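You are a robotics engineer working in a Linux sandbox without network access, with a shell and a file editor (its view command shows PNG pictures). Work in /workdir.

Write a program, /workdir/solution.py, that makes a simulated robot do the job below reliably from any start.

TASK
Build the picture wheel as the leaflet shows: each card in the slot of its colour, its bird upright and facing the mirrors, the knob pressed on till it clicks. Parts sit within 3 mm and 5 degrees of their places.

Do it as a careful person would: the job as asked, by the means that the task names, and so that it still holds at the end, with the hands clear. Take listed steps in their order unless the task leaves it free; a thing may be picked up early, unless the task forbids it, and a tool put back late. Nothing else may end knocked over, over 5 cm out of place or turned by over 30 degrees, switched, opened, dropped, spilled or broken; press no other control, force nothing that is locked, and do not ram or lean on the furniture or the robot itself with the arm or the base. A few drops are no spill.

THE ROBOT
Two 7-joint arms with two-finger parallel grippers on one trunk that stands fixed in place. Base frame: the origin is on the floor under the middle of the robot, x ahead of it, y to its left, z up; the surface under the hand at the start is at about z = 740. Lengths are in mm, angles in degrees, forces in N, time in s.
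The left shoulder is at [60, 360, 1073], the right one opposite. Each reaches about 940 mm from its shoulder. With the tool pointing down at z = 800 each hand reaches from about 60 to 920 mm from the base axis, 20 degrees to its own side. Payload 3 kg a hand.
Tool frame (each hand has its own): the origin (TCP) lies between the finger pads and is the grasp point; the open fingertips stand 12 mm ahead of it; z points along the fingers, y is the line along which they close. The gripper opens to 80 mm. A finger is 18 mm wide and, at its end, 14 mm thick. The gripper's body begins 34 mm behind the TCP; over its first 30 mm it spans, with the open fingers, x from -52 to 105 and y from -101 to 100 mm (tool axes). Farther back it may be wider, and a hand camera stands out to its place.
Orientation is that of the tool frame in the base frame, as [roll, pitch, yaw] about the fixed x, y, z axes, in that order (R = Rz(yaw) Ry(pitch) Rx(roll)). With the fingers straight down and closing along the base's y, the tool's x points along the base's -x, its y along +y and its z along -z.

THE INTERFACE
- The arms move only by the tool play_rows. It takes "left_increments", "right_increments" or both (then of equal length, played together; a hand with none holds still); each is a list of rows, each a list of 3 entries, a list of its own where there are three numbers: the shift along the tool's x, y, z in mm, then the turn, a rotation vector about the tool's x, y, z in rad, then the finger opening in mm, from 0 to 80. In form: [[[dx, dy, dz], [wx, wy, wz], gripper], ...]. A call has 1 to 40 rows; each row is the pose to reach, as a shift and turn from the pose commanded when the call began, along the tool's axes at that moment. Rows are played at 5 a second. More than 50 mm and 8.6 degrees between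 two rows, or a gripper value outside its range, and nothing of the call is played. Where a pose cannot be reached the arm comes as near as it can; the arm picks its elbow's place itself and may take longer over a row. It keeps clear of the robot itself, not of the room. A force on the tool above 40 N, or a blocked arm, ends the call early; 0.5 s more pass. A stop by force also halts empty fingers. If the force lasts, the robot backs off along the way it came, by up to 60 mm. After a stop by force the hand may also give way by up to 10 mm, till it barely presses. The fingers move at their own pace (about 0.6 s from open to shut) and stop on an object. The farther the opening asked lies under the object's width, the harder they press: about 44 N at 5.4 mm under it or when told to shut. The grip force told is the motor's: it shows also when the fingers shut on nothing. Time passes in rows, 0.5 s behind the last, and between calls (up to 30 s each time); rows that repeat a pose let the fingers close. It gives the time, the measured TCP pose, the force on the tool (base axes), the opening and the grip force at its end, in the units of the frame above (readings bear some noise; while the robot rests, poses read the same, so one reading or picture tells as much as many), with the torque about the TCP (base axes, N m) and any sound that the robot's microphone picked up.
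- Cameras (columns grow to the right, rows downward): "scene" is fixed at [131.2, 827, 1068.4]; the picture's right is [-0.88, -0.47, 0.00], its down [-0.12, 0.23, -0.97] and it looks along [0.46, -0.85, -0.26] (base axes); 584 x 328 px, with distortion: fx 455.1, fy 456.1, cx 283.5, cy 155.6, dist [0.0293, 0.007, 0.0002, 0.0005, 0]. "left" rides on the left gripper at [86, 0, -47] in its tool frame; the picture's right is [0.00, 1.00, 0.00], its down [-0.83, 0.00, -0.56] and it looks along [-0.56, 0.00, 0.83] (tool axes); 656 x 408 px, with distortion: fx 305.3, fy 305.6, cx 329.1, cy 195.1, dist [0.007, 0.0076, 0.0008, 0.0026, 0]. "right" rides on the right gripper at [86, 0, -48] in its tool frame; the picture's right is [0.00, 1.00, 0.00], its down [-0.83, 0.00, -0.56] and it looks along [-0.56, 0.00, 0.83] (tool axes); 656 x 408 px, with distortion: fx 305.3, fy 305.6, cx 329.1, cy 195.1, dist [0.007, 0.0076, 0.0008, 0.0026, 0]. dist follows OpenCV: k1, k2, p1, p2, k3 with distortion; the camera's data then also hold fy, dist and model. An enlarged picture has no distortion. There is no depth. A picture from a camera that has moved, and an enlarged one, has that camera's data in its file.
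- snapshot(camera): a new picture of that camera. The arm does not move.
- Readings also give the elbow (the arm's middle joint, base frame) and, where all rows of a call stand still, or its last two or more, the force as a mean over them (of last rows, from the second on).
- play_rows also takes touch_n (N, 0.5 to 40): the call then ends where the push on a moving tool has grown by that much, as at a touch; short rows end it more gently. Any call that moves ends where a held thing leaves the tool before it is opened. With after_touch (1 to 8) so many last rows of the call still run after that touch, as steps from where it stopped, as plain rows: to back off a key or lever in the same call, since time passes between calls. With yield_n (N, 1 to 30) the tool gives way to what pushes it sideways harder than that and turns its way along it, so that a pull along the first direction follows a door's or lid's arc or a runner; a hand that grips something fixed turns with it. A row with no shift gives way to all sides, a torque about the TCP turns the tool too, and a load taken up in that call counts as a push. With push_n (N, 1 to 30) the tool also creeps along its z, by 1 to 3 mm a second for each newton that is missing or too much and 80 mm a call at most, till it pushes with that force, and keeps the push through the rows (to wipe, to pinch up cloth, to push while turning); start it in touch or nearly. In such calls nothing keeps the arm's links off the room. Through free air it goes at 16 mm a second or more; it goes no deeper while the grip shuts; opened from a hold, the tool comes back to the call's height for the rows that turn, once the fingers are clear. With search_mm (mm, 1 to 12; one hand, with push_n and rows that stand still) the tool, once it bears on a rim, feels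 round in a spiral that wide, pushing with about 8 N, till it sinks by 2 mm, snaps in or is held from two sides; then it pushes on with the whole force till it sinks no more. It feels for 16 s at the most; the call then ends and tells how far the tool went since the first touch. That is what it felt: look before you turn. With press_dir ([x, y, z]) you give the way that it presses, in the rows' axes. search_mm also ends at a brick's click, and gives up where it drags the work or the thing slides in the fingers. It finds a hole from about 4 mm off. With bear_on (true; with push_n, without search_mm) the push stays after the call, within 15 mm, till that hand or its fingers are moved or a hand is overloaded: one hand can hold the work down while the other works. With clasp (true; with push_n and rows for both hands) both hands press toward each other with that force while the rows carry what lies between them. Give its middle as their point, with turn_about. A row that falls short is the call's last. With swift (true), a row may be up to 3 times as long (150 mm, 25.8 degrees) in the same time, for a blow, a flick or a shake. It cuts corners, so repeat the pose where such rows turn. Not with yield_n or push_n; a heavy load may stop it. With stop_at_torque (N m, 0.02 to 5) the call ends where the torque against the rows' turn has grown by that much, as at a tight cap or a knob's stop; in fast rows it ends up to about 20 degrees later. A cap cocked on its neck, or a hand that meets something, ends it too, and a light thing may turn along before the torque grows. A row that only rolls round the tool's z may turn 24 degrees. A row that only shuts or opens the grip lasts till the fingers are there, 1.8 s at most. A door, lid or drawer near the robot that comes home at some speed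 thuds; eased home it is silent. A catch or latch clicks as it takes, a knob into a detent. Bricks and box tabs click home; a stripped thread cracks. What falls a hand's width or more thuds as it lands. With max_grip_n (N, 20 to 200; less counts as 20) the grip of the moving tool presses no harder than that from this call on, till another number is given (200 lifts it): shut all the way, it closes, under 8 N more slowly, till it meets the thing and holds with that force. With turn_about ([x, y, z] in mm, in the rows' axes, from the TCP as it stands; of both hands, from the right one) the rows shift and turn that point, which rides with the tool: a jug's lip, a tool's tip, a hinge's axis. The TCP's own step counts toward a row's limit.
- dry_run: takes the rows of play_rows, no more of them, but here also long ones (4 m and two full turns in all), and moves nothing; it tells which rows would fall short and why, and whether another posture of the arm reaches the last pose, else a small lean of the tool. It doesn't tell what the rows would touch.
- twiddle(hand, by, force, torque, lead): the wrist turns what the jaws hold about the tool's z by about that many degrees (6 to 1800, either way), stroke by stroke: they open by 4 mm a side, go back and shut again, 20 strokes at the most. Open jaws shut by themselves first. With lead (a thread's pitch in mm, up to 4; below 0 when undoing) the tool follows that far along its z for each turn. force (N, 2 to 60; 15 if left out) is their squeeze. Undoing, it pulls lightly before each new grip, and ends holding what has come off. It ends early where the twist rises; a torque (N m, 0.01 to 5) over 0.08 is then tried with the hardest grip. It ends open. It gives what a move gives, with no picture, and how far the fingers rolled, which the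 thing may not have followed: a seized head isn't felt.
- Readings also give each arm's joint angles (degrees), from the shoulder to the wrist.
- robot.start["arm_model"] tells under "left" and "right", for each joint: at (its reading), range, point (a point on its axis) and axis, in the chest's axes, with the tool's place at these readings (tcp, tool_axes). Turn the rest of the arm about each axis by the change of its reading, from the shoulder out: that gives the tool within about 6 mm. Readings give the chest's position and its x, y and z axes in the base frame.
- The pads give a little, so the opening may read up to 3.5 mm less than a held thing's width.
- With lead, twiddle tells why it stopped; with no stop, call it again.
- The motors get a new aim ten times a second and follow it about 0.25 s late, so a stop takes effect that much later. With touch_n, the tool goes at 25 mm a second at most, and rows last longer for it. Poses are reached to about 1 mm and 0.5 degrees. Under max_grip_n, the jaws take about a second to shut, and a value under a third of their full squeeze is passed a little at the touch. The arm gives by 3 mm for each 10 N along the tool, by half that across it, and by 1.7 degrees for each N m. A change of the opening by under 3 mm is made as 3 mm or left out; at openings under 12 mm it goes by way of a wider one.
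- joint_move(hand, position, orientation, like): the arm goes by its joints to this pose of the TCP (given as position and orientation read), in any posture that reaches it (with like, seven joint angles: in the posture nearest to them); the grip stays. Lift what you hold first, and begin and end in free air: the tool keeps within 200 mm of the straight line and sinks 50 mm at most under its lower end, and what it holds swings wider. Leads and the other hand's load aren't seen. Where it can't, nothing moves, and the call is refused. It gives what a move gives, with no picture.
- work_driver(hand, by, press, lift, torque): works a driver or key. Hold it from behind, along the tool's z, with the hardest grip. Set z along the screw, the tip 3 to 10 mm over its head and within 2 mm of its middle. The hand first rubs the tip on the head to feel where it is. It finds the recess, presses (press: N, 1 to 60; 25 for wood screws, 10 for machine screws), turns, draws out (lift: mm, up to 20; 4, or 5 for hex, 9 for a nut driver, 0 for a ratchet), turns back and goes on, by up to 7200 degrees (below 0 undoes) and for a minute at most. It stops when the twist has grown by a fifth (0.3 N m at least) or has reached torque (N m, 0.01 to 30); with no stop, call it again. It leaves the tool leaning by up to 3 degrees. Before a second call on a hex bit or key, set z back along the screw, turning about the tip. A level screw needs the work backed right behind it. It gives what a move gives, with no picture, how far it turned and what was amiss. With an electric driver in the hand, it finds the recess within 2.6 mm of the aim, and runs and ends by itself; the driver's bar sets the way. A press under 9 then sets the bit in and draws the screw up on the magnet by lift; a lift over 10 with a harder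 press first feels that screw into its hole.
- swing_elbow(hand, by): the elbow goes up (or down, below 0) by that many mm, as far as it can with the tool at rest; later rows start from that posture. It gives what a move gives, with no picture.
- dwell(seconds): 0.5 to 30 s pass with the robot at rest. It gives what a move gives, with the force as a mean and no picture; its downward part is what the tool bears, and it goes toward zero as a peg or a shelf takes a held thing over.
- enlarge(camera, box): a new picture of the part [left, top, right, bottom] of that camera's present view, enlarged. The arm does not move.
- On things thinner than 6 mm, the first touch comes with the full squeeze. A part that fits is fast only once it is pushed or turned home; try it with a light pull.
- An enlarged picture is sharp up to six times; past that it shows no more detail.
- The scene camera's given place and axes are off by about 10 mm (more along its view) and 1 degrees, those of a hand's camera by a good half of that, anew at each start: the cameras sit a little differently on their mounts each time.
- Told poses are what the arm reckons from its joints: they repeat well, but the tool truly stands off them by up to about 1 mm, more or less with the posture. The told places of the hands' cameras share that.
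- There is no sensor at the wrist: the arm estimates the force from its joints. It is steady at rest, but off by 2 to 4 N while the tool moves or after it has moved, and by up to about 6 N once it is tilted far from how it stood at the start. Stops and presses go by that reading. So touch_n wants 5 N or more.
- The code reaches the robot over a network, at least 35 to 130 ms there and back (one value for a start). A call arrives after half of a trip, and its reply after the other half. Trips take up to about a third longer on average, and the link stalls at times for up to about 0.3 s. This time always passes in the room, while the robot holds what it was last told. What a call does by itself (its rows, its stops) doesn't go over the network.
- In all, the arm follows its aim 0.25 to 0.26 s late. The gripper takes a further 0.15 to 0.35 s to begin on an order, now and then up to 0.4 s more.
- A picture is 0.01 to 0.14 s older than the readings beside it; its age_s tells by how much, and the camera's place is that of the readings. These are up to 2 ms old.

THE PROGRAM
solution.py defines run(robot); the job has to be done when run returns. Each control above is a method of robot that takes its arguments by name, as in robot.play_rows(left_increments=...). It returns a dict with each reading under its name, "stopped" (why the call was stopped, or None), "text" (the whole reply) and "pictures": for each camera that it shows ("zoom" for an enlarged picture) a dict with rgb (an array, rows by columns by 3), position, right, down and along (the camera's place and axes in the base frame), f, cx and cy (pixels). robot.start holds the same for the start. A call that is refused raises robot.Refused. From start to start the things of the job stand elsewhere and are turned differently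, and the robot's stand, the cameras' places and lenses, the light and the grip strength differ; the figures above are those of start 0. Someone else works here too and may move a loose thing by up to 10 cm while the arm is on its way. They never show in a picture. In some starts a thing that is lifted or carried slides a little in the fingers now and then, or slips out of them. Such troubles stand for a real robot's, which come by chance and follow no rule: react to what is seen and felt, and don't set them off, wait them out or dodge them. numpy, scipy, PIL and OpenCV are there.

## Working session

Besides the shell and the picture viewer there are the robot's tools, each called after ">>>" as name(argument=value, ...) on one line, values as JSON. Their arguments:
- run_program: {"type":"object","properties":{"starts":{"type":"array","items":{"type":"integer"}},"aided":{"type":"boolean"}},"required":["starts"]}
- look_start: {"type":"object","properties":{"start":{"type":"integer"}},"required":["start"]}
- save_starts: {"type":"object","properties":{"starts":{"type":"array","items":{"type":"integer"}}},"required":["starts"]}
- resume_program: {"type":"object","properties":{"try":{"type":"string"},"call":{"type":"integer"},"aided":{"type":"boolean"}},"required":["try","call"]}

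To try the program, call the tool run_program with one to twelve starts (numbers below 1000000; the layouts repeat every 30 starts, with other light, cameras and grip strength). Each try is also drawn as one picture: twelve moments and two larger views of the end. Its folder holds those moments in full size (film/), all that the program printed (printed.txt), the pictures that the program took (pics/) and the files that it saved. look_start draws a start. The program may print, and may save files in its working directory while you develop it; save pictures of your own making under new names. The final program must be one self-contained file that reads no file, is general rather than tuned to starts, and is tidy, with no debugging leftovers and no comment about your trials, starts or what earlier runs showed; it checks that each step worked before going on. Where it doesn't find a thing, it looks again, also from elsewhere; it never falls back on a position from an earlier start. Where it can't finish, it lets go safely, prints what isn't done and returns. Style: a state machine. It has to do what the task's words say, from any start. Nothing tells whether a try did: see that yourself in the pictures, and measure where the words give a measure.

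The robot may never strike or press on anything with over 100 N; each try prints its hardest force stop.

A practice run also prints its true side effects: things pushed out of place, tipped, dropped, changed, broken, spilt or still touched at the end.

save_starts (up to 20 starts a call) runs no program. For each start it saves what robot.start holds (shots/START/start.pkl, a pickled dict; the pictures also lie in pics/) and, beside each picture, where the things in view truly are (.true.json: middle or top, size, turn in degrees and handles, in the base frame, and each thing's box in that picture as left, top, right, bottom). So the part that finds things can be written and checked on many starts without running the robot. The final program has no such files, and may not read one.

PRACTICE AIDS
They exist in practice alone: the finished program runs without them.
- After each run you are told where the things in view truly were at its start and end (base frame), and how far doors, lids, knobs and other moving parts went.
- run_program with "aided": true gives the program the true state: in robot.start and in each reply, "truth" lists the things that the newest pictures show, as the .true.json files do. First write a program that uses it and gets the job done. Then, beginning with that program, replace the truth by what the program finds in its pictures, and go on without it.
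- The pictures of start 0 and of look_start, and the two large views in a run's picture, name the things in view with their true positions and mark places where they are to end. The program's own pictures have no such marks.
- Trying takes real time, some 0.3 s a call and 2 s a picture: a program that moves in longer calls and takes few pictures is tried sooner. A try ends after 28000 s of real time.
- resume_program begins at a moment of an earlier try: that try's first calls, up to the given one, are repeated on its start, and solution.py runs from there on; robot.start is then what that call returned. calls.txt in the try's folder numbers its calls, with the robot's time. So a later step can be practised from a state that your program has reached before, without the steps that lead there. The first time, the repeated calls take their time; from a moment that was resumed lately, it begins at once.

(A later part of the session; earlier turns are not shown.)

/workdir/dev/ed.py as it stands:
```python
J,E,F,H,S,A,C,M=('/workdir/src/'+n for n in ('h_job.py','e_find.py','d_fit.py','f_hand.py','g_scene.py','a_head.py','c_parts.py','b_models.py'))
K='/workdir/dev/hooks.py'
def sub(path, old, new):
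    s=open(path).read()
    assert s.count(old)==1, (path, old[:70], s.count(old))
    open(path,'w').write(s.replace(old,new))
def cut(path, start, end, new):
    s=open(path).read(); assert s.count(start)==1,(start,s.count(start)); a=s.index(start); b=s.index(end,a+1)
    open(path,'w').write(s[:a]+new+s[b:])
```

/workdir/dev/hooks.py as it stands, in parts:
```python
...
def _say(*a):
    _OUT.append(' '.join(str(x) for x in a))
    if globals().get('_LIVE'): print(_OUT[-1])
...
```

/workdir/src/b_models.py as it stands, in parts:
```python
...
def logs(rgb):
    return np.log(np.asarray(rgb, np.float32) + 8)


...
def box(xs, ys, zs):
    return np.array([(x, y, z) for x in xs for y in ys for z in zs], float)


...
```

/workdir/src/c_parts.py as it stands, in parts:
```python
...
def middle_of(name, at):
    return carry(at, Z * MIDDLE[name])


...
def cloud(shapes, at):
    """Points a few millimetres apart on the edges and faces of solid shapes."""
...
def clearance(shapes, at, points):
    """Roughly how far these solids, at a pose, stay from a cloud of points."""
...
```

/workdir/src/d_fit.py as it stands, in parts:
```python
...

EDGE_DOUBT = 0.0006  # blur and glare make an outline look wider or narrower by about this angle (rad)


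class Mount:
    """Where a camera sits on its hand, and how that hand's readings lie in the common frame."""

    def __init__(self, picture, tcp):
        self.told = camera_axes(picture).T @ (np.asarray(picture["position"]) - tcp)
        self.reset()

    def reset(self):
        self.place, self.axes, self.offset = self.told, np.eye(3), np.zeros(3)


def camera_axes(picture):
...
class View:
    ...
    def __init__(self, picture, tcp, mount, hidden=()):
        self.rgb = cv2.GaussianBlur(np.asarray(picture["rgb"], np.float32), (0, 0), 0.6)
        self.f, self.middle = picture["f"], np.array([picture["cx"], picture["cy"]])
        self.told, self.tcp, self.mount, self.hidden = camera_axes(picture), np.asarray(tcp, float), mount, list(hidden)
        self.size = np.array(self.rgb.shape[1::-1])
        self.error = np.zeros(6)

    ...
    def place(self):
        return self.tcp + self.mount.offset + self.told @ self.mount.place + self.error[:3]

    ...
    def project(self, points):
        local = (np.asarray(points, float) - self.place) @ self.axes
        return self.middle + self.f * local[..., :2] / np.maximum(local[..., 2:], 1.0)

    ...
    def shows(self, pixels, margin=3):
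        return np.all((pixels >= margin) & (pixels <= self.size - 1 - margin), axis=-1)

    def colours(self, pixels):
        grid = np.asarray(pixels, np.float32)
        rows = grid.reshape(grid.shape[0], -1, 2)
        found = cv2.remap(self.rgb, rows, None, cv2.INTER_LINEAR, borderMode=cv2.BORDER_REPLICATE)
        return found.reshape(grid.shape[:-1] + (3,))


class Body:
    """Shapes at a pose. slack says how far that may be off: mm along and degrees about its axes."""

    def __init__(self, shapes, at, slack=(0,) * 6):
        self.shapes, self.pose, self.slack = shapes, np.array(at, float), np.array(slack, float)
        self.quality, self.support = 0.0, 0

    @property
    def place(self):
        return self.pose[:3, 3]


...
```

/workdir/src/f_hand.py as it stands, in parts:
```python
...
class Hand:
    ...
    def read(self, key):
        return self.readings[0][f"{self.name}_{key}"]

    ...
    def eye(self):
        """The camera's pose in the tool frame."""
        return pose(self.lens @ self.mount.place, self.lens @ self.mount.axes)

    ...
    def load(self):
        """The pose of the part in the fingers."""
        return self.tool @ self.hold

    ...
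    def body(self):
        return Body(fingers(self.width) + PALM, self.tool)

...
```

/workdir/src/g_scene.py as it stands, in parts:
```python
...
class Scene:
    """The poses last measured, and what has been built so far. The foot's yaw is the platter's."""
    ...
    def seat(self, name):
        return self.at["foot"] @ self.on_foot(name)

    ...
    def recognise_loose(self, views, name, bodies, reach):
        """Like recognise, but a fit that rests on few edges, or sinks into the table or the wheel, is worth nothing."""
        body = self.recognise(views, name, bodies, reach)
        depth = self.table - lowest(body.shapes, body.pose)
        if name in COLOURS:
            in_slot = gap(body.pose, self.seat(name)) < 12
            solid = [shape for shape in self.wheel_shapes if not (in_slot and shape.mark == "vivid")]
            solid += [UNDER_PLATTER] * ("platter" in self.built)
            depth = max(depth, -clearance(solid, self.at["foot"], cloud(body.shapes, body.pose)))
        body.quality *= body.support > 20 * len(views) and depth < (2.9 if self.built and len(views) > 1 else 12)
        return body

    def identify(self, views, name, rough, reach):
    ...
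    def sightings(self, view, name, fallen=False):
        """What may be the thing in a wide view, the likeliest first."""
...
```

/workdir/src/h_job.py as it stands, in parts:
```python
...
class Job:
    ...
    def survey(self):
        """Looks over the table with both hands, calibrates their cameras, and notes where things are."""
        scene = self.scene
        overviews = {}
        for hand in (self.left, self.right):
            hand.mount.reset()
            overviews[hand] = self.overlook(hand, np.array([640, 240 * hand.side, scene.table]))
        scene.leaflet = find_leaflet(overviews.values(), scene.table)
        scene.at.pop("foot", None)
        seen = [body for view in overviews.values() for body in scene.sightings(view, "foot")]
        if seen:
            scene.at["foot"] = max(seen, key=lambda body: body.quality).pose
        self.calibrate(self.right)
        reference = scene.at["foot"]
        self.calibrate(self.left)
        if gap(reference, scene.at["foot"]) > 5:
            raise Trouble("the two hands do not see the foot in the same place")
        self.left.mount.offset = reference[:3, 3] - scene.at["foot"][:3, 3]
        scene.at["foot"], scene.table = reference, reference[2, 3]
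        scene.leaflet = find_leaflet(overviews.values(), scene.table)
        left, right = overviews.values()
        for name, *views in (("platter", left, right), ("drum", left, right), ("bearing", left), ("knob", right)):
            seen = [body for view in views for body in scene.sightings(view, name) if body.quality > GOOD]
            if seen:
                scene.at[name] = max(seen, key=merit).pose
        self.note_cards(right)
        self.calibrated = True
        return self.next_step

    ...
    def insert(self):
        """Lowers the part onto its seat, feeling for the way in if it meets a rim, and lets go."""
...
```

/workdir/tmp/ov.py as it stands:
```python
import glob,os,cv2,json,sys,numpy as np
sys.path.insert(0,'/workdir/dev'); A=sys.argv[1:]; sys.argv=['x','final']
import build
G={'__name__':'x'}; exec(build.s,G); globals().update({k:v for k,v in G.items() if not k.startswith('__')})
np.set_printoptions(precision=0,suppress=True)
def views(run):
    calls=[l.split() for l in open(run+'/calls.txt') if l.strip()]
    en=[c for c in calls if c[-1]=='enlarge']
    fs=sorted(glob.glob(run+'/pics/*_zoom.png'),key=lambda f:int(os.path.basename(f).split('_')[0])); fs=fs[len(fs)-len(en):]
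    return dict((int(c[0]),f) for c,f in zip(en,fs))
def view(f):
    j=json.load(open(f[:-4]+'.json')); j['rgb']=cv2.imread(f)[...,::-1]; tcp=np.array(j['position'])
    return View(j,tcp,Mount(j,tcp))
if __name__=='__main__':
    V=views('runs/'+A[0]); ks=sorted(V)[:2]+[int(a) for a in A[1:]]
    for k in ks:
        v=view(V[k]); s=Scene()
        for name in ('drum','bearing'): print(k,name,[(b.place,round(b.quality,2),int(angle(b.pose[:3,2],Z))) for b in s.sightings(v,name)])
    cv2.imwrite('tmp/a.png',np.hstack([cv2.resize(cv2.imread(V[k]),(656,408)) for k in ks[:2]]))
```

```bash
cd /workdir && cat tmp/wb.py; ls runs/062_start260/pics | head -8; ls runs | wc -l; ls shots | wc -l; cat dev/tset.py | head -60; cat dev/hooks.py | head -80
```

```text
"""per run and camera: colours of foot, table, and of the pink and red cards"""
import sys; sys.path.insert(0,'/workdir/tmp')
from ov import *
import pickle
from multiprocessing import Pool
def truth(start):
    T={}
    for f in glob.glob(f'/workdir/shots/{start%30}/pics/*.true.json'):
        for t in json.load(open(f))['things']: T[t['name']]=t
    return T
def one(run):
    try: V=views(run)
    except Exception: return None
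    ks=sorted(V)
    if len(ks)<60 or ks[1]>8: return None
    T=truth(int(run.split('start')[1])); foot=np.array([*T['walnut wheel foot']['centre'][:2],740.])
    J={k:json.load(open(V[k][:-4]+'.json')) for k in ks}; out=dict(run=run[5:])
    R=view(V[ks[1]]); 
    if not (R.place[2]>1050 and R.place[1]<0): return None
    F,Tb=[],[]
    for k in ks[2:7]:
        v=view(V[k])
        for store,pts in ((F,np.vstack([ring(r,11.8) for r in (28,37,46)])),(Tb,np.vstack([ring(r,0) for r in (72,80,88)]))):
            px=v.project(foot+pts); store.append(v.colours(px[v.shows(px)]))
    out['foot']=np.median(np.diff(logs(np.vstack(F)),axis=1),axis=0); out['table']=np.median(np.diff(logs(np.vstack(Tb)),axis=1),axis=0)
    m=stain('table',R.rgb)>0; out['wide']=np.median(np.diff(logs(R.rgb[m]),axis=1),axis=0); out['light']=np.median(R.rgb[m][:,1])
    for name in COLOURS:
        c=np.array(T[name+' bird card']['centre']); got=[]
        for k in ks[14:]:
            j=J[k]; d=c-j['position']
            if angle(d,j['along'])<45 and 850<j['f']<1050 and np.linalg.norm(d)<300:
                px=np.array([j['cx'],j['cy']])+j['f']*np.array([d@j['right'],d@j['down']])/(d@j['along'])
                if np.linalg.norm(px-(328,204))<40 and len(got)<2:
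                    rgb=view(V[k]).rgb[104:304,228:428].reshape(-1,3); h,s=hue_and_strength(rgb)
                    lo,hi,ms={'pink':(285,365,.15),'red':(345,375,.5),'purple':(250,305,.35),'orange':(12,34,.7),'yellow':(38,66,.75),'green':(95,150,.45),'teal':(165,200,.55),'blue':(205,245,.5)}[name]
                    keep=((h-lo)%360<hi-lo)&(s>ms)&(rgb.max(1)>30)
                    if keep.sum()>300: got.append(rgb[keep][::max(1,keep.sum()//200)])
        if got: out[name]=np.vstack(got)
    return out
if __name__=='__main__':
    R=[r for r in Pool(2).map(one,sorted(glob.glob('runs/0[3-6]*_start*')),4) if r]; pickle.dump(R,open('tmp/wb.pkl','wb')); print(len(R))
000_left.json
000_left.png
000_right.json
000_right.png
000_scene.json
000_scene.png
002_zoom.json
002_zoom.png
251
30
"""tset.py [pattern] [draw] : Scene.identify on the stored card views"""
import sys,glob,pickle,os,numpy as np,time
sys.path.insert(0,'/workdir/dev'); A=sys.argv[1:]; sys.argv=sys.argv[:1]
import replay
from multiprocessing import Pool
G=replay.load(None); G['_LIVE']='draw' in A
def case(f):
    d=pickle.load(open(f,'rb')); V=[]
    for x in d['views']:
        v=G['View'].__new__(G['View']); vars(v).update(x); v.rgb=v.rgb.astype(np.float32); m=G['Mount'].__new__(G['Mount']); vars(m).update(x['mount']); v.mount=m; V.append(v)
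    s=G['Scene'](); vars(s).update(d['scene']); s.set_built(s.built)
    return d,V,s
def one(f):
    d,V,s=case(f); t0=time.process_time()
    b=s.identify(V,d['name'],d['rough'],12); t=d['truth']
    return os.path.basename(f)[:-4],G['carry'](b.pose,G['Z']*26)-t['centre'],G['angle'](b.pose[:3,2],G['Z']),t['tilt'],b.quality,time.process_time()-t0
if __name__=='__main__':
    fs=sorted(glob.glob('/workdir/tmp/set/*%s*.pkl'%(A[0] if A else '')))
    if 'draw' in A:
        ims=[]
        for f in fs: print(one(f)); print([(np.round(e[3][0],2),round(G['angle'](e[2][0].pose[:3,2],G['Z']),1)) for e in G['_FITS']][:12]); ims+=replay.draw(G,G['_FITS'][-1]); G['_FITS'].clear()
        replay.sheet(ims,cols=2); sys.exit()
    R=Pool(2).map(one,fs,4)
    print(len(R),'q',np.percentile([r[4] for r in R],[0,1,5,10,25,50]).round(2),'lean err',np.bincount([int(abs(r[2]-r[3])) for r in R]),'cpu %.2f'%np.mean([r[5] for r in R]),'rms',np.sqrt(np.mean([r[1]**2 for r in R],0)).round(2))
    for r in R:
        if abs(r[2]-r[3])>2 or r[4]<.75: print(r[0],r[1].round(1),'%.1f/%d q %.2f'%r[2:5])


# ================= dev hooks (not part of the final program)
import pickle as _pk, time as _time, traceback as _tb
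np.set_printoptions(precision=1, suppress=True, linewidth=200)
_TN = {'foot': 'walnut wheel foot', 'bearing': 'brass bearing', 'platter': 'slotted platter', 'drum': 'mirror drum', 'knob': 'ball knob'}
_LOG, _TRUTH, _OUT = [], {}, []
def _say(*a):
    _OUT.append(' '.join(str(x) for x in a))
    if globals().get('_LIVE'): print(_OUT[-1])
class _Rec:
    def __init__(s, r): s.r, s.start, s.Refused, s.clock = r, r.start, r.Refused, 0; _LOG.append(('start', {}, r.start))
    def __getattr__(s, m):
        def call(**kw):
            try: rep = getattr(s.r, m)(**kw)
            except s.Refused as e:
                _LOG.append((m, kw, str(e))); _say('  REFUSED', e); raise
            lite = dict(rep)
            if 'pictures' in rep: lite['pictures'] = {k: {a: b for a, b in p.items() if a != 'rgb'} for k, p in rep['pictures'].items()}
            _LOG.append((m, kw, lite)); s.clock = rep.get('clock', s.clock)
            for t in rep.get('truth') or []: _TRUTH[t['name']] = (t, len(_LOG) - 1)
            if m != 'enlarge':
                extra = [l for l in rep['text'].split('\n') if not l.startswith(('left_', 'right_', 'chest', 'clock', 'stops so far')) and 'joints allow' not in l and l.strip()]
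                if extra:
                    h = 'left' if 'left_increments' in kw else 'right'
                    _say('  #%d' % (len(_LOG) - 1), h, rep.get(h + '_position'), 'F', rep.get(h + '_wrist_force'), 'w', rep.get(h + '_grip_width'), ' | '.join(extra)[:200])
            return rep
        return call
def _vs(name, at):
    t, n = _TRUTH.get(_TN.get(name, name + ' bird card'), (None, 0))
    if t is None or n < len(_LOG) - 3: return ''
    mid = {'foot': 59.5, 'bearing': 0, 'platter': 14, 'drum': 31, 'knob': 0}.get(name, 26)
    per = {'platter': 360, 'drum': 45}.get(name, 360); off = {'platter': 90, 'drum': 0}.get(name, -90)
    yaw = '' if name in ('foot', 'bearing', 'knob') else 'dyaw %.1f' % wrap(bearing_of(at[:3, 0]) - t['yaw'] - off, per)
    return 'ERR %s tilt %.0f/%s %s' % (carry(at, Z * mid) - t['centre'], angle(at[:3, 2], Z), t['tilt'], yaw)
def _wrap(cls, m, after):
    f = getattr(cls, m)
    def g(s, *a, **k):
        r = f(s, *a, **k); after(s, r, *a, **k); return r
    setattr(cls, m, g)
_wrap(Job, 'measure', lambda s, r, hand, name, rough, *a: _say('  measure', name, r, s.scene.at[name][:3, 3] if r else rough[:3, 3], _vs(name, s.scene.at[name]) if r else '', 'q %.2f' % _LASTFIT[0][0].quality))
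def _rel(s):
    a, b = _TRUTH.get(_TN.get(s.name, s.name + ' bird card')), _TRUTH.get(_TN['foot'])
    if not a or not b: return ''
    mid = {'bearing': 0, 'platter': 14, 'drum': 31, 'knob': 0}.get(s.name, 26)
    return 'REL %s' % (carry(s.hand.load, Z * mid) - a[0]['centre'] - carry(s.scene.at['foot'], Z * 59.5) + b[0]['centre'])
_wrap(Job, 'refit_load', lambda s, r, *a, **k: _say('  load moved %.1f' % r, 'hold', s.hand.hold[:3, 3], 'lean %.1f' % angle(s.hand.hold[:3, 2], -Z), _rel(s), 'q', [round(float(b.quality), 2) for b in _LASTFIT[0]]))
_wrap(Scene, 'seated_fit', lambda s, r, views, name: _say('  at seat', name, 'q %.2f' % r.quality, 'off', (inverse(s.seat(name)) @ r.pose)[:3, 3], 'lean %.1f' % angle(r.pose[:3, 2], Z), 'yaw %.1f' % wrap(bearing_of(r.pose[:3, 0]) - bearing_of(s.seat(name)[:3, 0]), 45), _vs(name, r.pose)))
_wrap(Job, 'calibrate', lambda s, r, hand: _say('  calibrated', hand.name, hand.eye[:3, 3], s.scene.at['foot'][:3, 3], _vs('foot', s.scene.at['foot']), 'q %.2f' % _LASTFIT[0][0].quality))
_wrap(Job, 'best_grasp', lambda s, r, h, n: r[1] is not None and _say('  grasp at', h.name, r[1][:3, 3], 'yaw %.0f' % wrap(yaw_of(r[1])), 'lean %.0f' % angle(r[1][:3, 2], -Z), 'cost %.0f' % r[0]))
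_wrap(Job, 'best_meeting', lambda s, r: r and _say('  meeting: giver yaw %.0f lean %.0f, taker yaw %.0f lean %.0f' % (yaw_of(r[0]), angle(r[0][:3, 2], -Z), yaw_of(r[0] @ r[1]), angle((r[0] @ r[1])[:3, 2], -Z)), 'alpha %.0f -> %.0f' % (angle(s.hand.hold[:3, 2], -Z), angle(r[1][:3, 2], -s.hand.hold[:3, 2]))))
_wrap(Job, 'take', lambda s, r, hand, *a: _say('  took', hand.name, hand.width, hand.read('wrist_force'), hand.read('joint angles')))
_wrap(Job, 'straighten', lambda s, r, c: _say('  straightened', c))
_wrap(Job, 'twist_drum', lambda s, r, by, back: _say('  twisted drum %.1f' % by))
_wrap(Hand, 'lower', lambda s, r, *a, **k: _say('  lower left %.1f' % r, 'F', s.read('wrist_force')))
_wrap(Hand, 'raise_elbow', lambda s, r, at: _say('  elbow', s.name, _LOG[-2][2].get(s.name + '_joint angles'), '->', s.read('joint angles')))
_wrap(Hand, 'stay', lambda s, r, n, **k: 'push_n' in k and _say('  pushed', s.read('position'), s.read('wrist_force'), s.clicked))
_wrap(Job, 'best_slide', lambda s, r: _say('  slide', r[0].name, r[1][:3, 3], 'yaw %.0f' % yaw_of(r[1]), 'by', r[2]))
_LASTFIT = [None]; _FITS = []
_fit = fit
def fit(views, bodies, *a, **k):
    r = _fit(views, bodies, *a, **k); _LASTFIT[0] = bodies
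    if globals().get('_LIVE') and not __import__('os').environ.get('NOFITS'): _FITS.append((len(_LOG) - 1 - _SKEW[0], views, [Body(b.shapes, b.pose) for b in bodies], [b.quality for b in bodies], list(k.get('among', a[1] if len(a) > 1 else ())), [v.error.copy() for v in views]))
    return r
_fh = find_hole
def find_hole(view, centre):
    w, sc = _fh(view, centre); _say('  hole', w * 10, 'alpha %.0f score %.2f' % (angle(w, -Z), sc), _TRUTH.get('ball knob', ({},))[0].get('tilt')); return w, sc
_SNAPS = []; _DEFAULTS = dict(sought=set(), missed=None, rechecked=set(), blocked=[], in_doubt=False, order=list(ORDER))
import copy as _copy
def _snap(j):
    plain = lambda o, skip: {k: v for k, v in vars(o).items() if k not in skip}
    lf = j.scene.leaflet
    return _copy.deepcopy(dict(job=plain(j, ('state', 'left', 'right', 'hand', 'other', 'scene', 'views')), hand=j.hand.name, scene=plain(j.scene, ('leaflet', 'wheel_shapes')),
        leaflet=None if lf is None else (lf.shapes[0].points, lf.pose), hands={h.name: (plain(h, ('robot', 'readings', 'mount')), vars(h.mount)) for h in (j.left, j.right)}))
def _restore(robot, d):
    j = Job.__new__(Job); readings = [robot.start]
    if not globals().get('_RESUMED_READING') is None and 'left_position' not in robot.start: readings = [_RESUMED_READING]
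    for n, (hv, mv) in d['hands'].items():
        h = Hand.__new__(Hand); vars(h).update(hv); h.robot, h.readings = robot, readings; h.shoulder = np.array([60., 360 * h.side, 1073]); h.clicked = hv.get('clicked', False); h.stuck = hv.get('stuck', False); h.mount = Mount.__new__(Mount); vars(h.mount).update(mv); setattr(j, n, h)
    j.scene = Scene(); vars(j.scene).update(d['scene']); j.scene.set_built(j.scene.built)
```

```bash
cd /workdir && cat > tmp/wb3.py <<'EOF'
import sys; sys.path.insert(0,'/workdir/tmp')
from ov import *
import pickle; np.set_printoptions(precision=2)
TABLE=np.array([0.11,-0.16])
def cast(rgb):
    rgb=cv2.blur(np.asarray(rgb,np.float32),(5,5))[::2,::2].reshape(-1,3)
    tints=np.diff(logs(rgb[(rgb.max(axis=1)<235)&(rgb.max(axis=1)>40)]),axis=1)-TABLE
    off=np.zeros(2)
    for spread in (0.4,0.2,0.1,0.06):
        near=np.abs(tints-off).max(axis=1)<spread
        off=np.median(tints[near],axis=0)
    return off,near.sum()/len(rgb)
R={r['run']:r for r in pickle.load(open('tmp/wb.pkl','rb'))}
out={}
for run in sorted(glob.glob('runs/0*_start*')):
    for cam in ('left','right'):
        f=f'{run}/pics/000_{cam}.png'
        if os.path.exists(f): out[run[5:],cam]=cast(cv2.imread(f)[...,::-1])
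pickle.dump(out,open('tmp/wb3.pkl','wb'))
for cam in ('left','right'):
    O=np.array([v[0] for k,v in out.items() if k[1]==cam]); S=np.array([v[1] for k,v in out.items() if k[1]==cam])
    print(cam,len(O),np.percentile(O,[0,2,50,98,100],axis=0).T,'share',np.percentile(S,[0,2,10,50]))
D=[(k,out[k,'right'][0]-(r['wide']-TABLE),out[k,'right'][1]) for k,r in R.items() if (k,'right') in out]
print(np.percentile([d[1] for d in D],[0,2,50,98,100],axis=0).T)
for d in sorted(D,key=lambda d:-np.abs(d[1]).max())[:5]: print(d)
print(out['062_start260','right'],out['062_start260','left'])
EOF
python tmp/wb3.py
```

```text
left 222 [[-0.19 -0.12 -0.    0.07  0.1 ]
 [-0.11 -0.08  0.    0.1   0.16]] share [0.17 0.25 0.36 0.41]
right 222 [[-0.33 -0.32 -0.02  0.07  0.29]
 [-0.24 -0.15 -0.02  0.1   0.16]] share [0.02 0.08 0.13 0.38]
[[-0.34 -0.29 -0.    0.    0.03]
 [-0.31 -0.14 -0.01  0.07  0.07]]
('062_start266', array([-0.34, -0.31]), np.float64(0.3004244380679101))
('034_start124', array([-0.31, -0.31]), np.float64(0.32678742228598756))
('035_start165', array([-0.3 , -0.15]), np.float64(0.12310198469631756))
('043_start214', array([-0.29, -0.15]), np.float64(0.11383608321377331))
('035_start129', array([-0.28, -0.14]), np.float64(0.0819583931133429))
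(array([0.29, 0.16]), np.float64(0.3884505021520803)) (array([0.09, 0.05]), np.float64(0.4464221664275466))
```

```bash
cd /workdir && cat > tmp/wb4.py <<'EOF'
import sys; sys.path.insert(0,'/workdir/tmp')
from ov import *
import pickle; np.set_printoptions(precision=2)
TABLE=np.array([0.11,-0.16])
def cast(v,point):
    spots=v.project(point+box(np.arange(-200,101,6),np.arange(-200,201,6),(0,)))
    tints=np.diff(logs(v.colours(spots[v.shows(spots)])),axis=1)
    tint=np.median(tints,axis=0); first=tint
    for spread in (0.2,0.1):
        near=np.abs(tints-tint).max(axis=1)<spread
        tint=np.median(tints[near],axis=0)
    return tint-TABLE,near.mean(),first-TABLE,len(tints)
R={r['run']:r for r in pickle.load(open('tmp/wb.pkl','rb'))}
out={}
for run in sorted(glob.glob('runs/0[3-6]*_start*')):
    try: V=views(run)
    except Exception: continue
    ks=sorted(V)
    if len(ks)<3 or ks[1]>8: continue
    for cam,k,side in (('left',ks[0],1),('right',ks[1],-1)):
        v=view(V[k])
        if v.place[2]>1050 and v.place[1]*side>0: out[run[5:],cam]=cast(v,np.array([640,240*side,740.]))
old=pickle.load(open('tmp/wb3.pkl','rb'))
for cam in ('left','right'):
    O=np.array([v[0] for k,v in out.items() if k[1]==cam]); S=np.array([v[1] for k,v in out.items() if k[1]==cam])
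    print(cam,len(O),np.percentile(O,[0,2,50,98,100],axis=0).T,'share',np.percentile(S,[0,2,10,50]))
    print(' plain median - mode',np.percentile([v[2]-v[0] for k,v in out.items() if k[1]==cam],[0,2,50,98,100],axis=0).T)
D=[(k,out[k,'right'][0]-(r['wide']-TABLE),out[k,'right'][1]) for k,r in R.items() if (k,'right') in out]
print(np.percentile([d[1] for d in D],[0,2,50,98,100],axis=0).T)
print('left vs start',np.percentile([out[k][0]-old[k][0] for k in out if k[1]=='left'],[0,2,50,98,100],axis=0).T)
print(out['062_start260','right'],out['062_start260','left'])
pickle.dump(out,open('tmp/wb4.pkl','wb'))
EOF
python tmp/wb4.py
```

```text
left 173 [[-0.31 -0.28 -0.    0.08  0.09]
 [-0.17 -0.15 -0.    0.09  0.11]] share [0.13 0.21 0.47 0.57]
 plain median - mode [[-0.16 -0.14 -0.01  0.06  0.1 ]
 [-0.02 -0.01 -0.    0.13  0.14]]
right 174 [[-0.33 -0.31 -0.03  0.08  0.28]
 [-0.23 -0.19 -0.03  0.1   0.15]] share [0.04 0.16 0.36 0.53]
 plain median - mode [[-0.18 -0.16 -0.02  0.07  0.1 ]
 [-0.08 -0.06 -0.01  0.12  0.13]]
[[-0.32 -0.3  -0.01 -0.    0.02]
 [-0.17 -0.15 -0.01  0.    0.  ]]
left vs start [[-0.31 -0.29 -0.    0.16  0.2 ]
 [-0.14 -0.14  0.    0.01  0.01]]
(array([0.28, 0.15]), np.float64(0.5697980684811238), array([0.27, 0.14]), 3417) (array([0.09, 0.05]), np.float64(0.48083113842551944), array([0.02, 0.04]), 3417)
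```

```bash
cd /workdir && cat > tmp/wb5.py <<'EOF'
import sys; sys.path.insert(0,'/workdir/tmp')
from ov import *
import pickle
out=pickle.load(open('tmp/wb4.pkl','rb'))
ks=sorted(out,key=lambda k:out[k][0][0]); pick=[ks[0],ks[3],ks[8],ks[20],ks[len(ks)//2],ks[-1]]
ims=[]
for run,cam in pick:
    V=views('runs/'+run); k=sorted(V)[cam=='right']; im=cv2.resize(cv2.imread(V[k]),(492,306)); cv2.putText(im,run[-3:]+cam,(5,20),0,.6,(0,255,255),2); ims.append(im)
cv2.imwrite('tmp/a.png',np.vstack([np.hstack(ims[:3]),np.hstack(ims[3:])]))
EOF
python tmp/wb5.py
```

```text
(no output)
```

View /workdir/tmp/a.png

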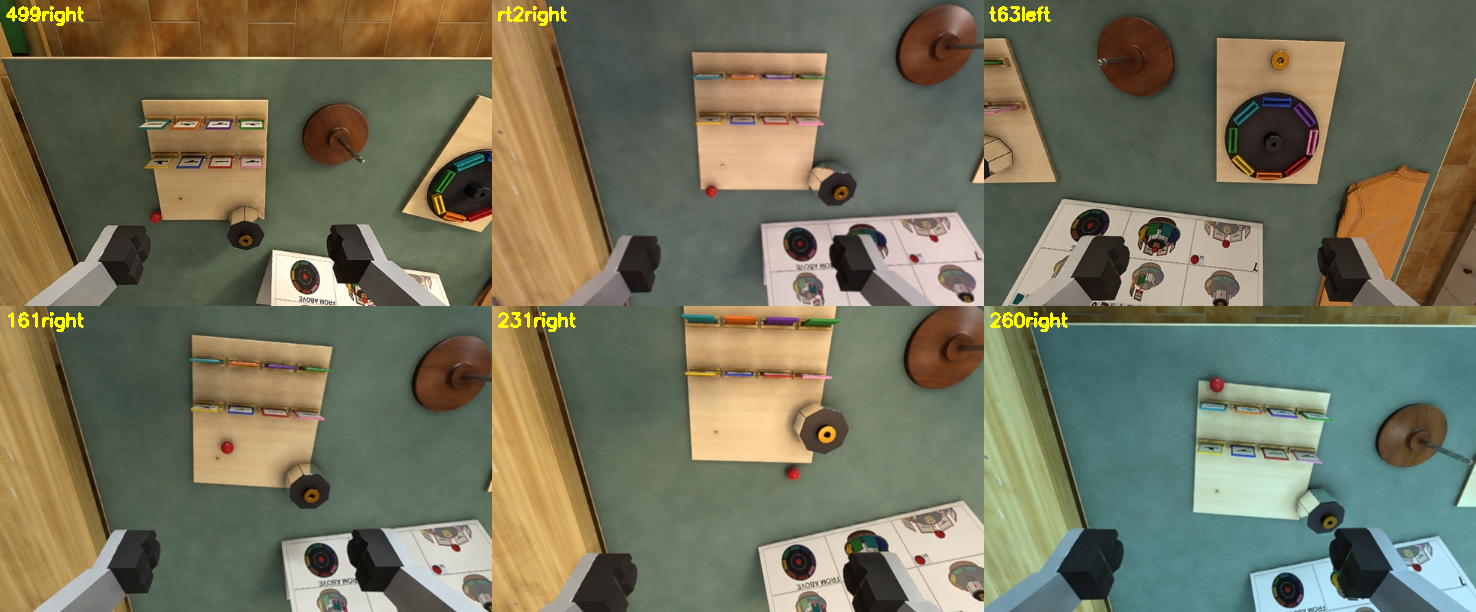

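```bash
cd /workdir && python - <<'EOF'
s=open('tmp/wb4.py').read()
a=s.index('def cast'); b=s.index("R={r['run']")
s=s[:a]+'''def cast(v,point):
    rgb=v.rgb[::2,::2].reshape(-1,3)
    tints=np.diff(logs(rgb[(rgb[:,1]>35)&(rgb[:,1]<215)]),axis=1)-TABLE
    counts,xs,ys=np.histogram2d(*tints.T,[np.arange(-0.22,0.6,0.01),np.arange(-0.35,0.4,0.01)])
    counts=cv2.GaussianBlur(counts,(0,0),4)
    r,c=np.unravel_index(np.argmax(counts),counts.shape)
    off=np.array([xs[r],ys[c]])+0.005
    near=np.abs(tints-off).max(axis=1)<0.1
    return off,near.sum()/len(rgb),np.median(tints[near],axis=0),0
'''+s[b:]
s+='''
for d in sorted(D,key=lambda d:-np.abs(d[1]).max())[:4]: print(d)
for k in sorted([k for k in out if k[1]=='left'],key=lambda k:-np.abs(out[k][0]-old[k][0]).max())[:4]: print(k,out[k][:2],old[k])
'''
open('tmp/wb4.py','w').write(s)
EOF
python tmp/wb4.py
```

```text
left 173 [[-0.11 -0.08 -0.    0.08  0.1 ]
 [-0.1  -0.08  0.01  0.09  0.11]] share [0.4  0.41 0.44 0.5 ]
 plain median - mode [[-0.01 -0.    0.    0.01  0.01]
 [-0.01 -0.    0.    0.01  0.01]]
right 174 [[-0.1  -0.07  0.01  0.1   0.3 ]
 [-0.1  -0.07 -0.    0.1   0.17]] share [0.4  0.42 0.43 0.51]
 plain median - mode [[-0.01 -0.01  0.    0.01  0.01]
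 [-0.01 -0.01  0.    0.01  0.01]]
[[-0.01 -0.01  0.    0.01  0.03]
 [-0.01 -0.01 -0.    0.01  0.01]]
left vs start [[-0.02 -0.01 -0.    0.16  0.2 ]
 [-0.07 -0.06  0.    0.01  0.01]]
(array([0.3 , 0.17]), np.float64(0.5215190622780014), array([0.3 , 0.16]), 0) (array([0.1 , 0.05]), np.float64(0.5231618517641488), array([0.09, 0.05]), 0)
('062_start260', array([0.03, 0.01]), np.float64(0.5215190622780014))
('057_start242', array([0.01, 0.  ]), np.float64(0.49511603125739995))
('049_start416', array([0.01, 0.  ]), np.float64(0.516871892019891))
('050_start416', array([0.01, 0.  ]), np.float64(0.5157766990291263))
('049_start416', 'left') (array([0.08, 0.11]), np.float64(0.4739965664219749)) (array([-0.13,  0.16]), np.float64(0.3223637015781923))
('050_start416', 'left') (array([0.08, 0.11]), np.float64(0.4739225668955719)) (array([-0.13,  0.16]), np.float64(0.3223637015781923))
('032_start68', 'left') (array([0.05, 0.04]), np.float64(0.5075183518825479)) (array([-0.14,  0.1 ]), np.float64(0.20156324725011956))
('032_start62', 'left') (array([0.02, 0.04]), np.float64(0.5058015628699977)) (array([-0.15,  0.1 ]), np.float64(0.1841822094691535))
```

```bash
cd /workdir && cat > tmp/wb6.py <<'EOF'
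import sys; sys.path.insert(0,'/workdir/tmp')
from ov import *
import pickle; np.set_printoptions(precision=2)
from scipy.ndimage import maximum_filter
TABLE=np.array([0.11,-0.16])
ref=pickle.load(open('tmp/wb4.pkl','rb'))
steps=np.arange(-0.6,0.61,0.01)
res={s:[] for s in (4,6,8)}
for (run,cam),r in ref.items():
    V=views('runs/'+run); v=view(V[sorted(V)[cam=='right']])
    rgb=v.rgb[::2,::2].reshape(-1,3)
    tints=np.diff(logs(rgb[(rgb[:,1]>35)&(rgb[:,1]<215)]),axis=1)-TABLE
    c0=np.histogram2d(*tints.T,[steps,steps])[0]
    for s in res:
        c=cv2.GaussianBlur(c0,(0,0),s); pk=np.argwhere((maximum_filter(c,9)==c)&(c>0)); pk=pk[np.argsort(-c[tuple(pk.T)])]
        off=steps[pk[0]]+.005
        res[s].append((np.abs(off-r[0]).max(),c[tuple(pk[1])]/c[tuple(pk[0])] if len(pk)>1 else 0))
for s in res: print(s,np.percentile(res[s],[50,90,98,100],axis=0).T)
EOF
python tmp/wb6.py
```

```text
4 [[0.   0.   0.   0.  ]
 [0.2  0.3  0.4  0.51]]
6 [[0.   0.01 0.01 0.01]
 [0.22 0.33 0.42 0.48]]
8 [[0.   0.01 0.01 0.01]
 [0.25 0.34 0.44 0.54]]
```

```bash
cd /workdir && cat > tmp/wb7.py <<'EOF'
import sys; sys.path.insert(0,'/workdir/tmp')
from ov import *
import pickle; np.set_printoptions(precision=2)
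ref=pickle.load(open('tmp/wb4.pkl','rb')); L={}
for (run,cam),r in ref.items():
    V=views('runs/'+run); im=cv2.imread(V[sorted(V)[cam=='right']])[...,::-1].astype(np.float32)
    b=cv2.blur(im,(5,5)); m=np.abs(np.diff(logs(b),axis=2)-(r[0]+(0.11,-0.16))).max(axis=2)<0.07
    m=cv2.erode(m.astype(np.uint8),np.ones((7,7),np.uint8))>0
    L[int(run.split('start')[1]),cam]=(np.median(im[m][:,1]),np.std((im-b)[m][:,1]),(im.max(axis=2)>250).mean(),*r[0])
K=list(L); A=np.array([L[k] for k in K]); print(len(K)); print(np.percentile(A,[0,1,5,25,50,75,95,99,100],axis=0))
for c in range(5):
    o=np.argsort(A[:,c]); print(c,[(K[i],round(A[i,c],2)) for i in list(o[:2])+list(o[-4:])])
EOF
python tmp/wb7.py | sed 's/np.float64//g'
```

```text
322
[[ 76.     0.71   0.    -0.11  -0.1 ]
 [ 82.63   0.77   0.    -0.09  -0.09]
 [ 93.05   0.83   0.    -0.05  -0.07]
 [110.25   1.04   0.    -0.02  -0.03]
 [120.5    1.34   0.     0.01  -0.  ]
 [131.     1.77   0.05   0.03   0.03]
 [152.95   2.37   0.15   0.07   0.07]
 [166.79   2.71   0.19   0.1    0.11]
 [171.     3.13   0.24   0.3    0.17]]
0 [((420, 'right'), (76.0)), ((208, 'right'), (78.0)), ((260, 'left'), (167.0)), ((201, 'left'), (169.0)), ((164, 'right'), (169.0)), ((513, 'left'), (171.0))]
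1 [((183, 'left'), (0.71)), ((547, 'right'), (0.76)), ((478, 'left'), (2.76)), ((264, 'left'), (2.77)), ((224, 'left'), (3.12)), ((201, 'left'), (3.13))]
2 [((87, 'left'), (0.0)), ((86, 'left'), (0.0)), ((201, 'left'), (0.2)), ((417, 'left'), (0.2)), ((236, 'left'), (0.21)), ((265, 'left'), (0.24))]
3 [((168, 'left'), (-0.11)), ((209, 'right'), (-0.1)), ((91, 'left'), (0.1)), ((147, 'right'), (0.11)), ((74, 'right'), (0.13)), ((260, 'right'), (0.3))]
4 [((209, 'right'), (-0.1)), ((168, 'left'), (-0.1)), ((416, 'right'), (0.11)), ((416, 'left'), (0.11)), ((74, 'right'), (0.16)), ((260, 'right'), (0.17))]
```

```bash
cd /workdir && cat runs/062_start260/printed.txt | head -30; cat src/c_parts.py
```

```text
pink: the pink is nowhere to be seen
pink: its picture does not show
pink: its picture does not show
pink: its picture does not show
pink: the pink is not where it was
pink: the pink is not where it was
pink: the pink is not in its place on the wheel
Not done: pink, knob

# Each part's z is its axis. Bearing and knob have their origin in the middle, the others at the foot.
# A card's x points out of its picture, the knob's hole opens toward -z, and the red slot lies at +x.
TIP_HEIGHT, SLOT_RADIUS, DISC, SLOT_DEPTH, CARD_HEIGHT = 119.0, 70.0, 6.0, 9.0, 52.0
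SEAT = {"bearing": 35.0, "platter": 40.0, "drum": 46.0, "knob": 121.0}
UNDERSIDE = {"bearing": 5.0, "knob": 11.0}
BOARD, FOOT_RADIUS, RIM = 8.0, 60.0, 85.0

TIP = Shape(lathe((3, 109), (3, 118), (2, TIP_HEIGHT), sides=24), "any")
SPINDLE = [Shape(lathe((4, 30), (4, 109), sides=24), "any"), TIP]
SLOTS = [pose(axes=turn(Z, -45 * k)) @ pose((SLOT_RADIUS, 0, DISC), turn(Z, 180)) for k in range(8)]
SLOT_BLOCK = box((-6.8, 6.8), (-23.5, 23.5), (0, SLOT_DEPTH))
HOLDER = Shape(box((-5.5, 5.5), (-23.5, 23.5), (0, SLOT_DEPTH)))
MODELS = {
    "foot": [Shape(lathe((59.8, 0), (60, 1), (60, 8), (55, 11.8)), "wood"), Shape(lathe((17, 12), (17, 30)))] + SPINDLE,
    "bearing": [Shape(lathe((13.4, -5), (14, -4.4), (14, 4.4), (13.4, 5)), "brass"),
                Shape(ring(5.4, 5, 32), "any", Z), Shape(ring(5.4, -5, 32), "any", -Z)],
    "platter": [Shape(octagon((15, DISC), (15, 28))), Shape(lathe((RIM, 0), (RIM, 5), (84, DISC)), "dark")]
               + [Shape(carry(slot, SLOT_BLOCK), "vivid") for slot in SLOTS],
    "drum": [Shape(octagon((33.3, 3.2), (33.3, 46.7))), Shape(octagon((34, 46.7), (34, 50)), "dark"),
             Shape(lathe((12.9, 50), (12.9, 61.3), (12.2, 62)), "brass"),
             Shape(octagon((33.9, 0.05), (33.9, 3.2)), "any"),
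             Shape(octagon((16.4, 0)), "dark", -Z)],
    "knob": [Shape(sphere(11.98), "ball")],
}
for _colour in COLOURS:
    MODELS[_colour] = [Shape(box((-1.5, 1.5), (-19.9, 19.9), (0.05, CARD_HEIGHT - 0.05)), _colour, None, False),
                       Shape(box((1.6,), (-17.15, 17.15), (12.9, 49.05)), "not " + _colour, X, False),
                       Shape(box((-1.5, 1.6), (-19.9, 19.9), (CARD_HEIGHT,)), _colour, Z, True),
                       *(Shape(box((-1.5, 1.6), (y,), (0, CARD_HEIGHT)), _colour, np.sign(y) * Y, True)
                         for y in (-20, 20))]
MIDDLE = {"foot": 59.0, "bearing": 0.0, "platter": 10.0, "drum": 45.0, "knob": 0.0, **dict.fromkeys(COLOURS, 28.0)}
EXTENT = {"foot": 75.0, "bearing": 24.0, "platter": 92.0, "drum": 52.0, "knob": 21.0, **dict.fromkeys(COLOURS, 38.0)}

PALM = [Shape(box((-23, 23), (-102, 102), (-34, -100))), Shape(box((-53, -28), (-22, 22), (-44, -90))),
        Shape(box((66, 106), (-17, 17), (-29, -68))), Shape(box((20, 75), (-10, 10), (-46, -85))),
        Shape(lathe((52, -95), (60, -260), sides=8))]


@functools.lru_cache(maxsize=64)
def fingers(opening):
    inner = opening / 2
    pad = box((-9.5, 9.5), (inner - 0.3, inner + 14), (-9, 12))
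    shank = np.vstack([box((-10.5, 10.5), (inner + 6, inner + 16), (-9,)),
                       box((-12, 12), (inner + 6, inner + 32), (-34,))])
    return [Shape(points * (1, side, 1)) for side in (1, -1) for points in (pad, shank)]


# For each part: the height of the grasp point in its frame, and the force of the grip.
GRIPS = {"bearing": (8.5, 30), "platter": (25, 50), "drum": (46, 40), "knob": (7.0, 60),
         **dict.fromkeys(COLOURS, (47, 30))}
# The eight ways in which a card may lie in one place; the first four have the same outline.
CARD_WAYS = [pose(Z * CARD_HEIGHT / 2, turn(Z, face) @ turn(X, spin)) @ pose(-Z * CARD_HEIGHT / 2)
             for spin in (0, 180, 90, 270) for face in (0, 180)]


def grips(name):
    """Ways to take a part other than the knob, as poses of the tool in its frame."""
    height = GRIPS[name][0]
    if name in COLOURS:
        for flip in CARD_WAYS[:4]:
            yield flip @ pose(Z * height, tool_axes(-90))
            yield from (flip @ pose(Z * height, tool_axes(yaw, pitch)) for yaw in (90, -90) for pitch in (22, -22))
            yield from (flip @ pose(Z * 22, turn(X, 90)) @ pose(Z * 15, tool_axes(yaw)) for yaw in (90, -90))
            for (z, spin), pitch in itertools.product(((18, 0), (18, 180), (26, 90)), (0, 14, -22, -42)):
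                tips = pose((2, 0, z), turn(X, spin) @ tool_axes(0, 90 + pitch))
                yield flip @ tips @ pose((-7 * np.sign(pitch), 0, -11.8))
        return
    for end in [pose()] + [pose(Z * 50, turn(X, 180))] * (name == "drum"):
        for yaw, pitch in itertools.product(range(0, 360, 5 if name == "bearing" else 45), (0, 12, -12, 24, -24)):
            yield end @ pose(Z * (height + abs(pitch) / 8 * (name != "drum")), tool_axes(yaw, pitch))
            if name == "drum" and abs(pitch) < 20:
                yield end @ pose(Z * 13, tool_axes(yaw, 90 + pitch)) @ pose(-Z * 8)


def span(name, hold):
    """The width of a part between the fingers, and the opening with which they go round it."""
    width = float(np.ptp(carry(hold, MODELS[name][0].points)[:, 1]))
    return width, min(80.0, width + 14)


def by_edges(name, hold):
    return name in COLOURS and abs(hold[1, 0]) < 0.7


def lean(hold):
    """How far a tool is from pointing down the axis of what it holds."""
    return angle(hold[:3, 2], -Z)


def middle_of(name, at):
    return carry(at, Z * MIDDLE[name])


def lowest(shapes, at):
    return min(carry(at, shape.points)[:, 2].min() for shape in shapes)


def cloud(shapes, at):
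    """Points a few millimetres apart on the edges and faces of solid shapes."""
    parts = []
    for shape in shapes:
        if shape.planes is not None:
            if shape.cloud is None:
                corners = shape.points[ConvexHull(shape.points).simplices]
                steps = int(np.clip(np.ptp(shape.points, axis=0).max() / 4, 2, 60))
                mixes = np.array([(i, j, steps - i - j) for i in range(steps + 1) for j in range(steps + 1 - i)])
                points = np.vstack([shape.points, (mixes / steps @ corners).reshape(-1, 3)])
                cell = max(3.0, np.ptp(shape.points, axis=0).max() / 35)
                shape.cloud = points[np.unique(np.round(points / cell), axis=0, return_index=True)[1]]
            parts.append(shape.cloud)
    return carry(at, np.vstack(parts))


def clearance(shapes, at, points):
    """Roughly how far these solids, at a pose, stay from a cloud of points."""
    local = carry(inverse(at), points)
    least = 50.0
    for shape in shapes:
        near = local[np.all((local > shape.points.min(axis=0) - 50) & (local < shape.points.max(axis=0) + 50), axis=1)]
        if len(near) and shape.planes is not None:
            least = min(least, (near @ shape.planes[:, :3].T + shape.planes[:, 3]).max(axis=1).min())
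    return least
```

```bash
cd /workdir && cp -r src src_bak12 && python - <<'EOF'
import sys; sys.path.insert(0,'dev')
from ed import *
sub(F,'''edge, its place''','''edge, its place''') if False else None
sub(F,'''by about this angle (rad)
''','''by about this angle (rad)
TABLE_TINT = np.array([0.11, -0.16])  # logarithms of green over red and of blue over green
SLIGHT_CAST = 0.05  # in the same measure; this much does no harm
''')
sub(F,'''"""Where a camera sits on its hand, and how that hand's readings lie in the common frame."""''',
'''"""Where a camera sits on its hand, its white balance, and how that hand's readings lie in the common frame."""''')
sub(F,'''        self.place, self.axes, self.offset = self.told, np.eye(3), np.zeros(3)
''','''        self.place, self.axes, self.offset = self.told, np.eye(3), np.zeros(3)
        self.gains = np.ones(3, np.float32)
''')
sub(F,'''        self.rgb = cv2.GaussianBlur(np.asarray(picture["rgb"], np.float32), (0, 0), 0.6)
''','''        self.rgb = cv2.GaussianBlur(np.minimum(np.float32(picture["rgb"]) * mount.gains, 255), (0, 0), 0.6)
''')
sub(F,'''        return found.reshape(grid.shape[:-1] + (3,))
''','''        return found.reshape(grid.shape[:-1] + (3,))

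    def balance(self):
        """Takes a strong colour cast out of this picture, which mostly shows the table, and out of later ones."""
        tints = np.diff(logs(self.rgb[(self.rgb[..., 1] > 35) & (self.rgb[..., 1] < 215)])) - TABLE_TINT
        steps = np.linspace(-0.6, 0.6, 121)
        counts = cv2.GaussianBlur(np.histogram2d(*tints.T, (steps, steps))[0], (0, 0), 6)
        cast = steps[list(np.unravel_index(np.argmax(counts), counts.shape))]
        too_green, too_blue = cast - np.clip(cast, -SLIGHT_CAST, SLIGHT_CAST)
        self.mount.gains = np.exp([too_green, 0, -too_blue], dtype=np.float32)
        self.rgb = np.minimum(self.rgb * self.mount.gains, 255)
''')
sub(J,'''np.array([640, 240 * hand.side, scene.table]))
''','''np.array([640, 240 * hand.side, scene.table]))
            overviews[hand].balance()
''')
sub(S,'''            depth = max(depth, -clearance(solid, self.at["foot"], cloud(body.shapes, body.pose)))
''','''            depth = max(depth, -clearance(solid, self.at["foot"], cloud(body.shapes, body.pose)))
            body.quality *= all(np.linalg.norm(middle_of(name, body.pose) - middle_of(other, self.seat(other))) > 6
                                for other in COLOURS if other in self.built)
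''')
sub(S,'''"""Like recognise, but a fit that rests on few edges, or sinks into the table or the wheel, is worth nothing."""''',
'''"""Like recognise, but a fit is worth nothing if it rests on few edges or lies where something else is."""''')
s=open(K).read()
s=s.replace("_LASTFIT = [None]; _FITS = []","Mount.gains = np.ones(3, np.float32)\n_wrap(View, 'balance', lambda s, r: _say('  gains', (s.mount.gains * 100).round()))\n_LASTFIT = [None]; _FITS = []")
open(K,'w').write(s)
EOF
cat > tmp/wb8.py <<'EOF'
import sys; sys.path.insert(0,'/workdir/tmp')
from ov import *
import time; np.set_printoptions(precision=2)
ims=[]
for run in ('062_start260','062_start261'):
    V=views('runs/'+run); v=view(V[sorted(V)[1]]); a=v.rgb.copy(); t=time.process_time(); v.balance(); print(v.mount.gains,v.rgb.dtype,time.process_time()-t)
    ims.append(np.hstack([a,v.rgb]))
    s=Scene(); s.at['foot']=s.sightings(v,'foot')[0].pose
    print([(n,[round(b.quality,2) for b in s.sightings(v,n)][:2]) for n in ('foot','drum','knob')+COLOURS])
cv2.imwrite('tmp/a.png',np.vstack(ims)[...,::-1])
EOF
python tmp/wb8.py | sed 's/np.float64//g'; python dev/tset.py | tail -8
```

```text
[1.27 1.   0.9 ] float32 0.021309118999999987
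[('foot', [(0.98)]), ('drum', [(0.99)]), ('knob', [(1.0), (0.56)]), ('red', [(0.33)]), ('orange', [(0.9)]), ('yellow', [(0.41)]), ('green', [(0.79), (0.36)]), ('teal', [(0.9)]), ('blue', [(0.42)]), ('purple', [(0.65)]), ('pink', [(0.31)])]
[1. 1. 1.] float32 0.017388607
[('foot', [(1.0)]), ('drum', [(0.91), (0.33)]), ('knob', [(0.83), (0.36)]), ('red', [(1.0)]), ('orange', [(1.0), (0.6)]), ('yellow', [(1.0)]), ('green', [(0.93), (0.87)]), ('teal', [(0.86), (0.57)]), ('blue', []), ('purple', [(0.77)]), ('pink', [(0.67), (0.64)])]
232 q [0.  0.8 0.8 0.9 0.9 1. ] lean err [222  10] cpu 0.10 rms [0.6 0.6 0.7]
025_start10_purple_311 [-0.8 -1.1 -0.4] 0.0/0 q 0.00
025_start13_purple_293 [ 0.2  0.5 -0.2] 3.0/4 q 0.74
025_start16_pink_314 [0.  0.8 0.2] 0.4/0 q 0.73[ WARN:0@3.664] global loadsave.cpp:1063 imwrite_ Unsupported depth image for selected encoder is fallbacked to CV_8U.
```

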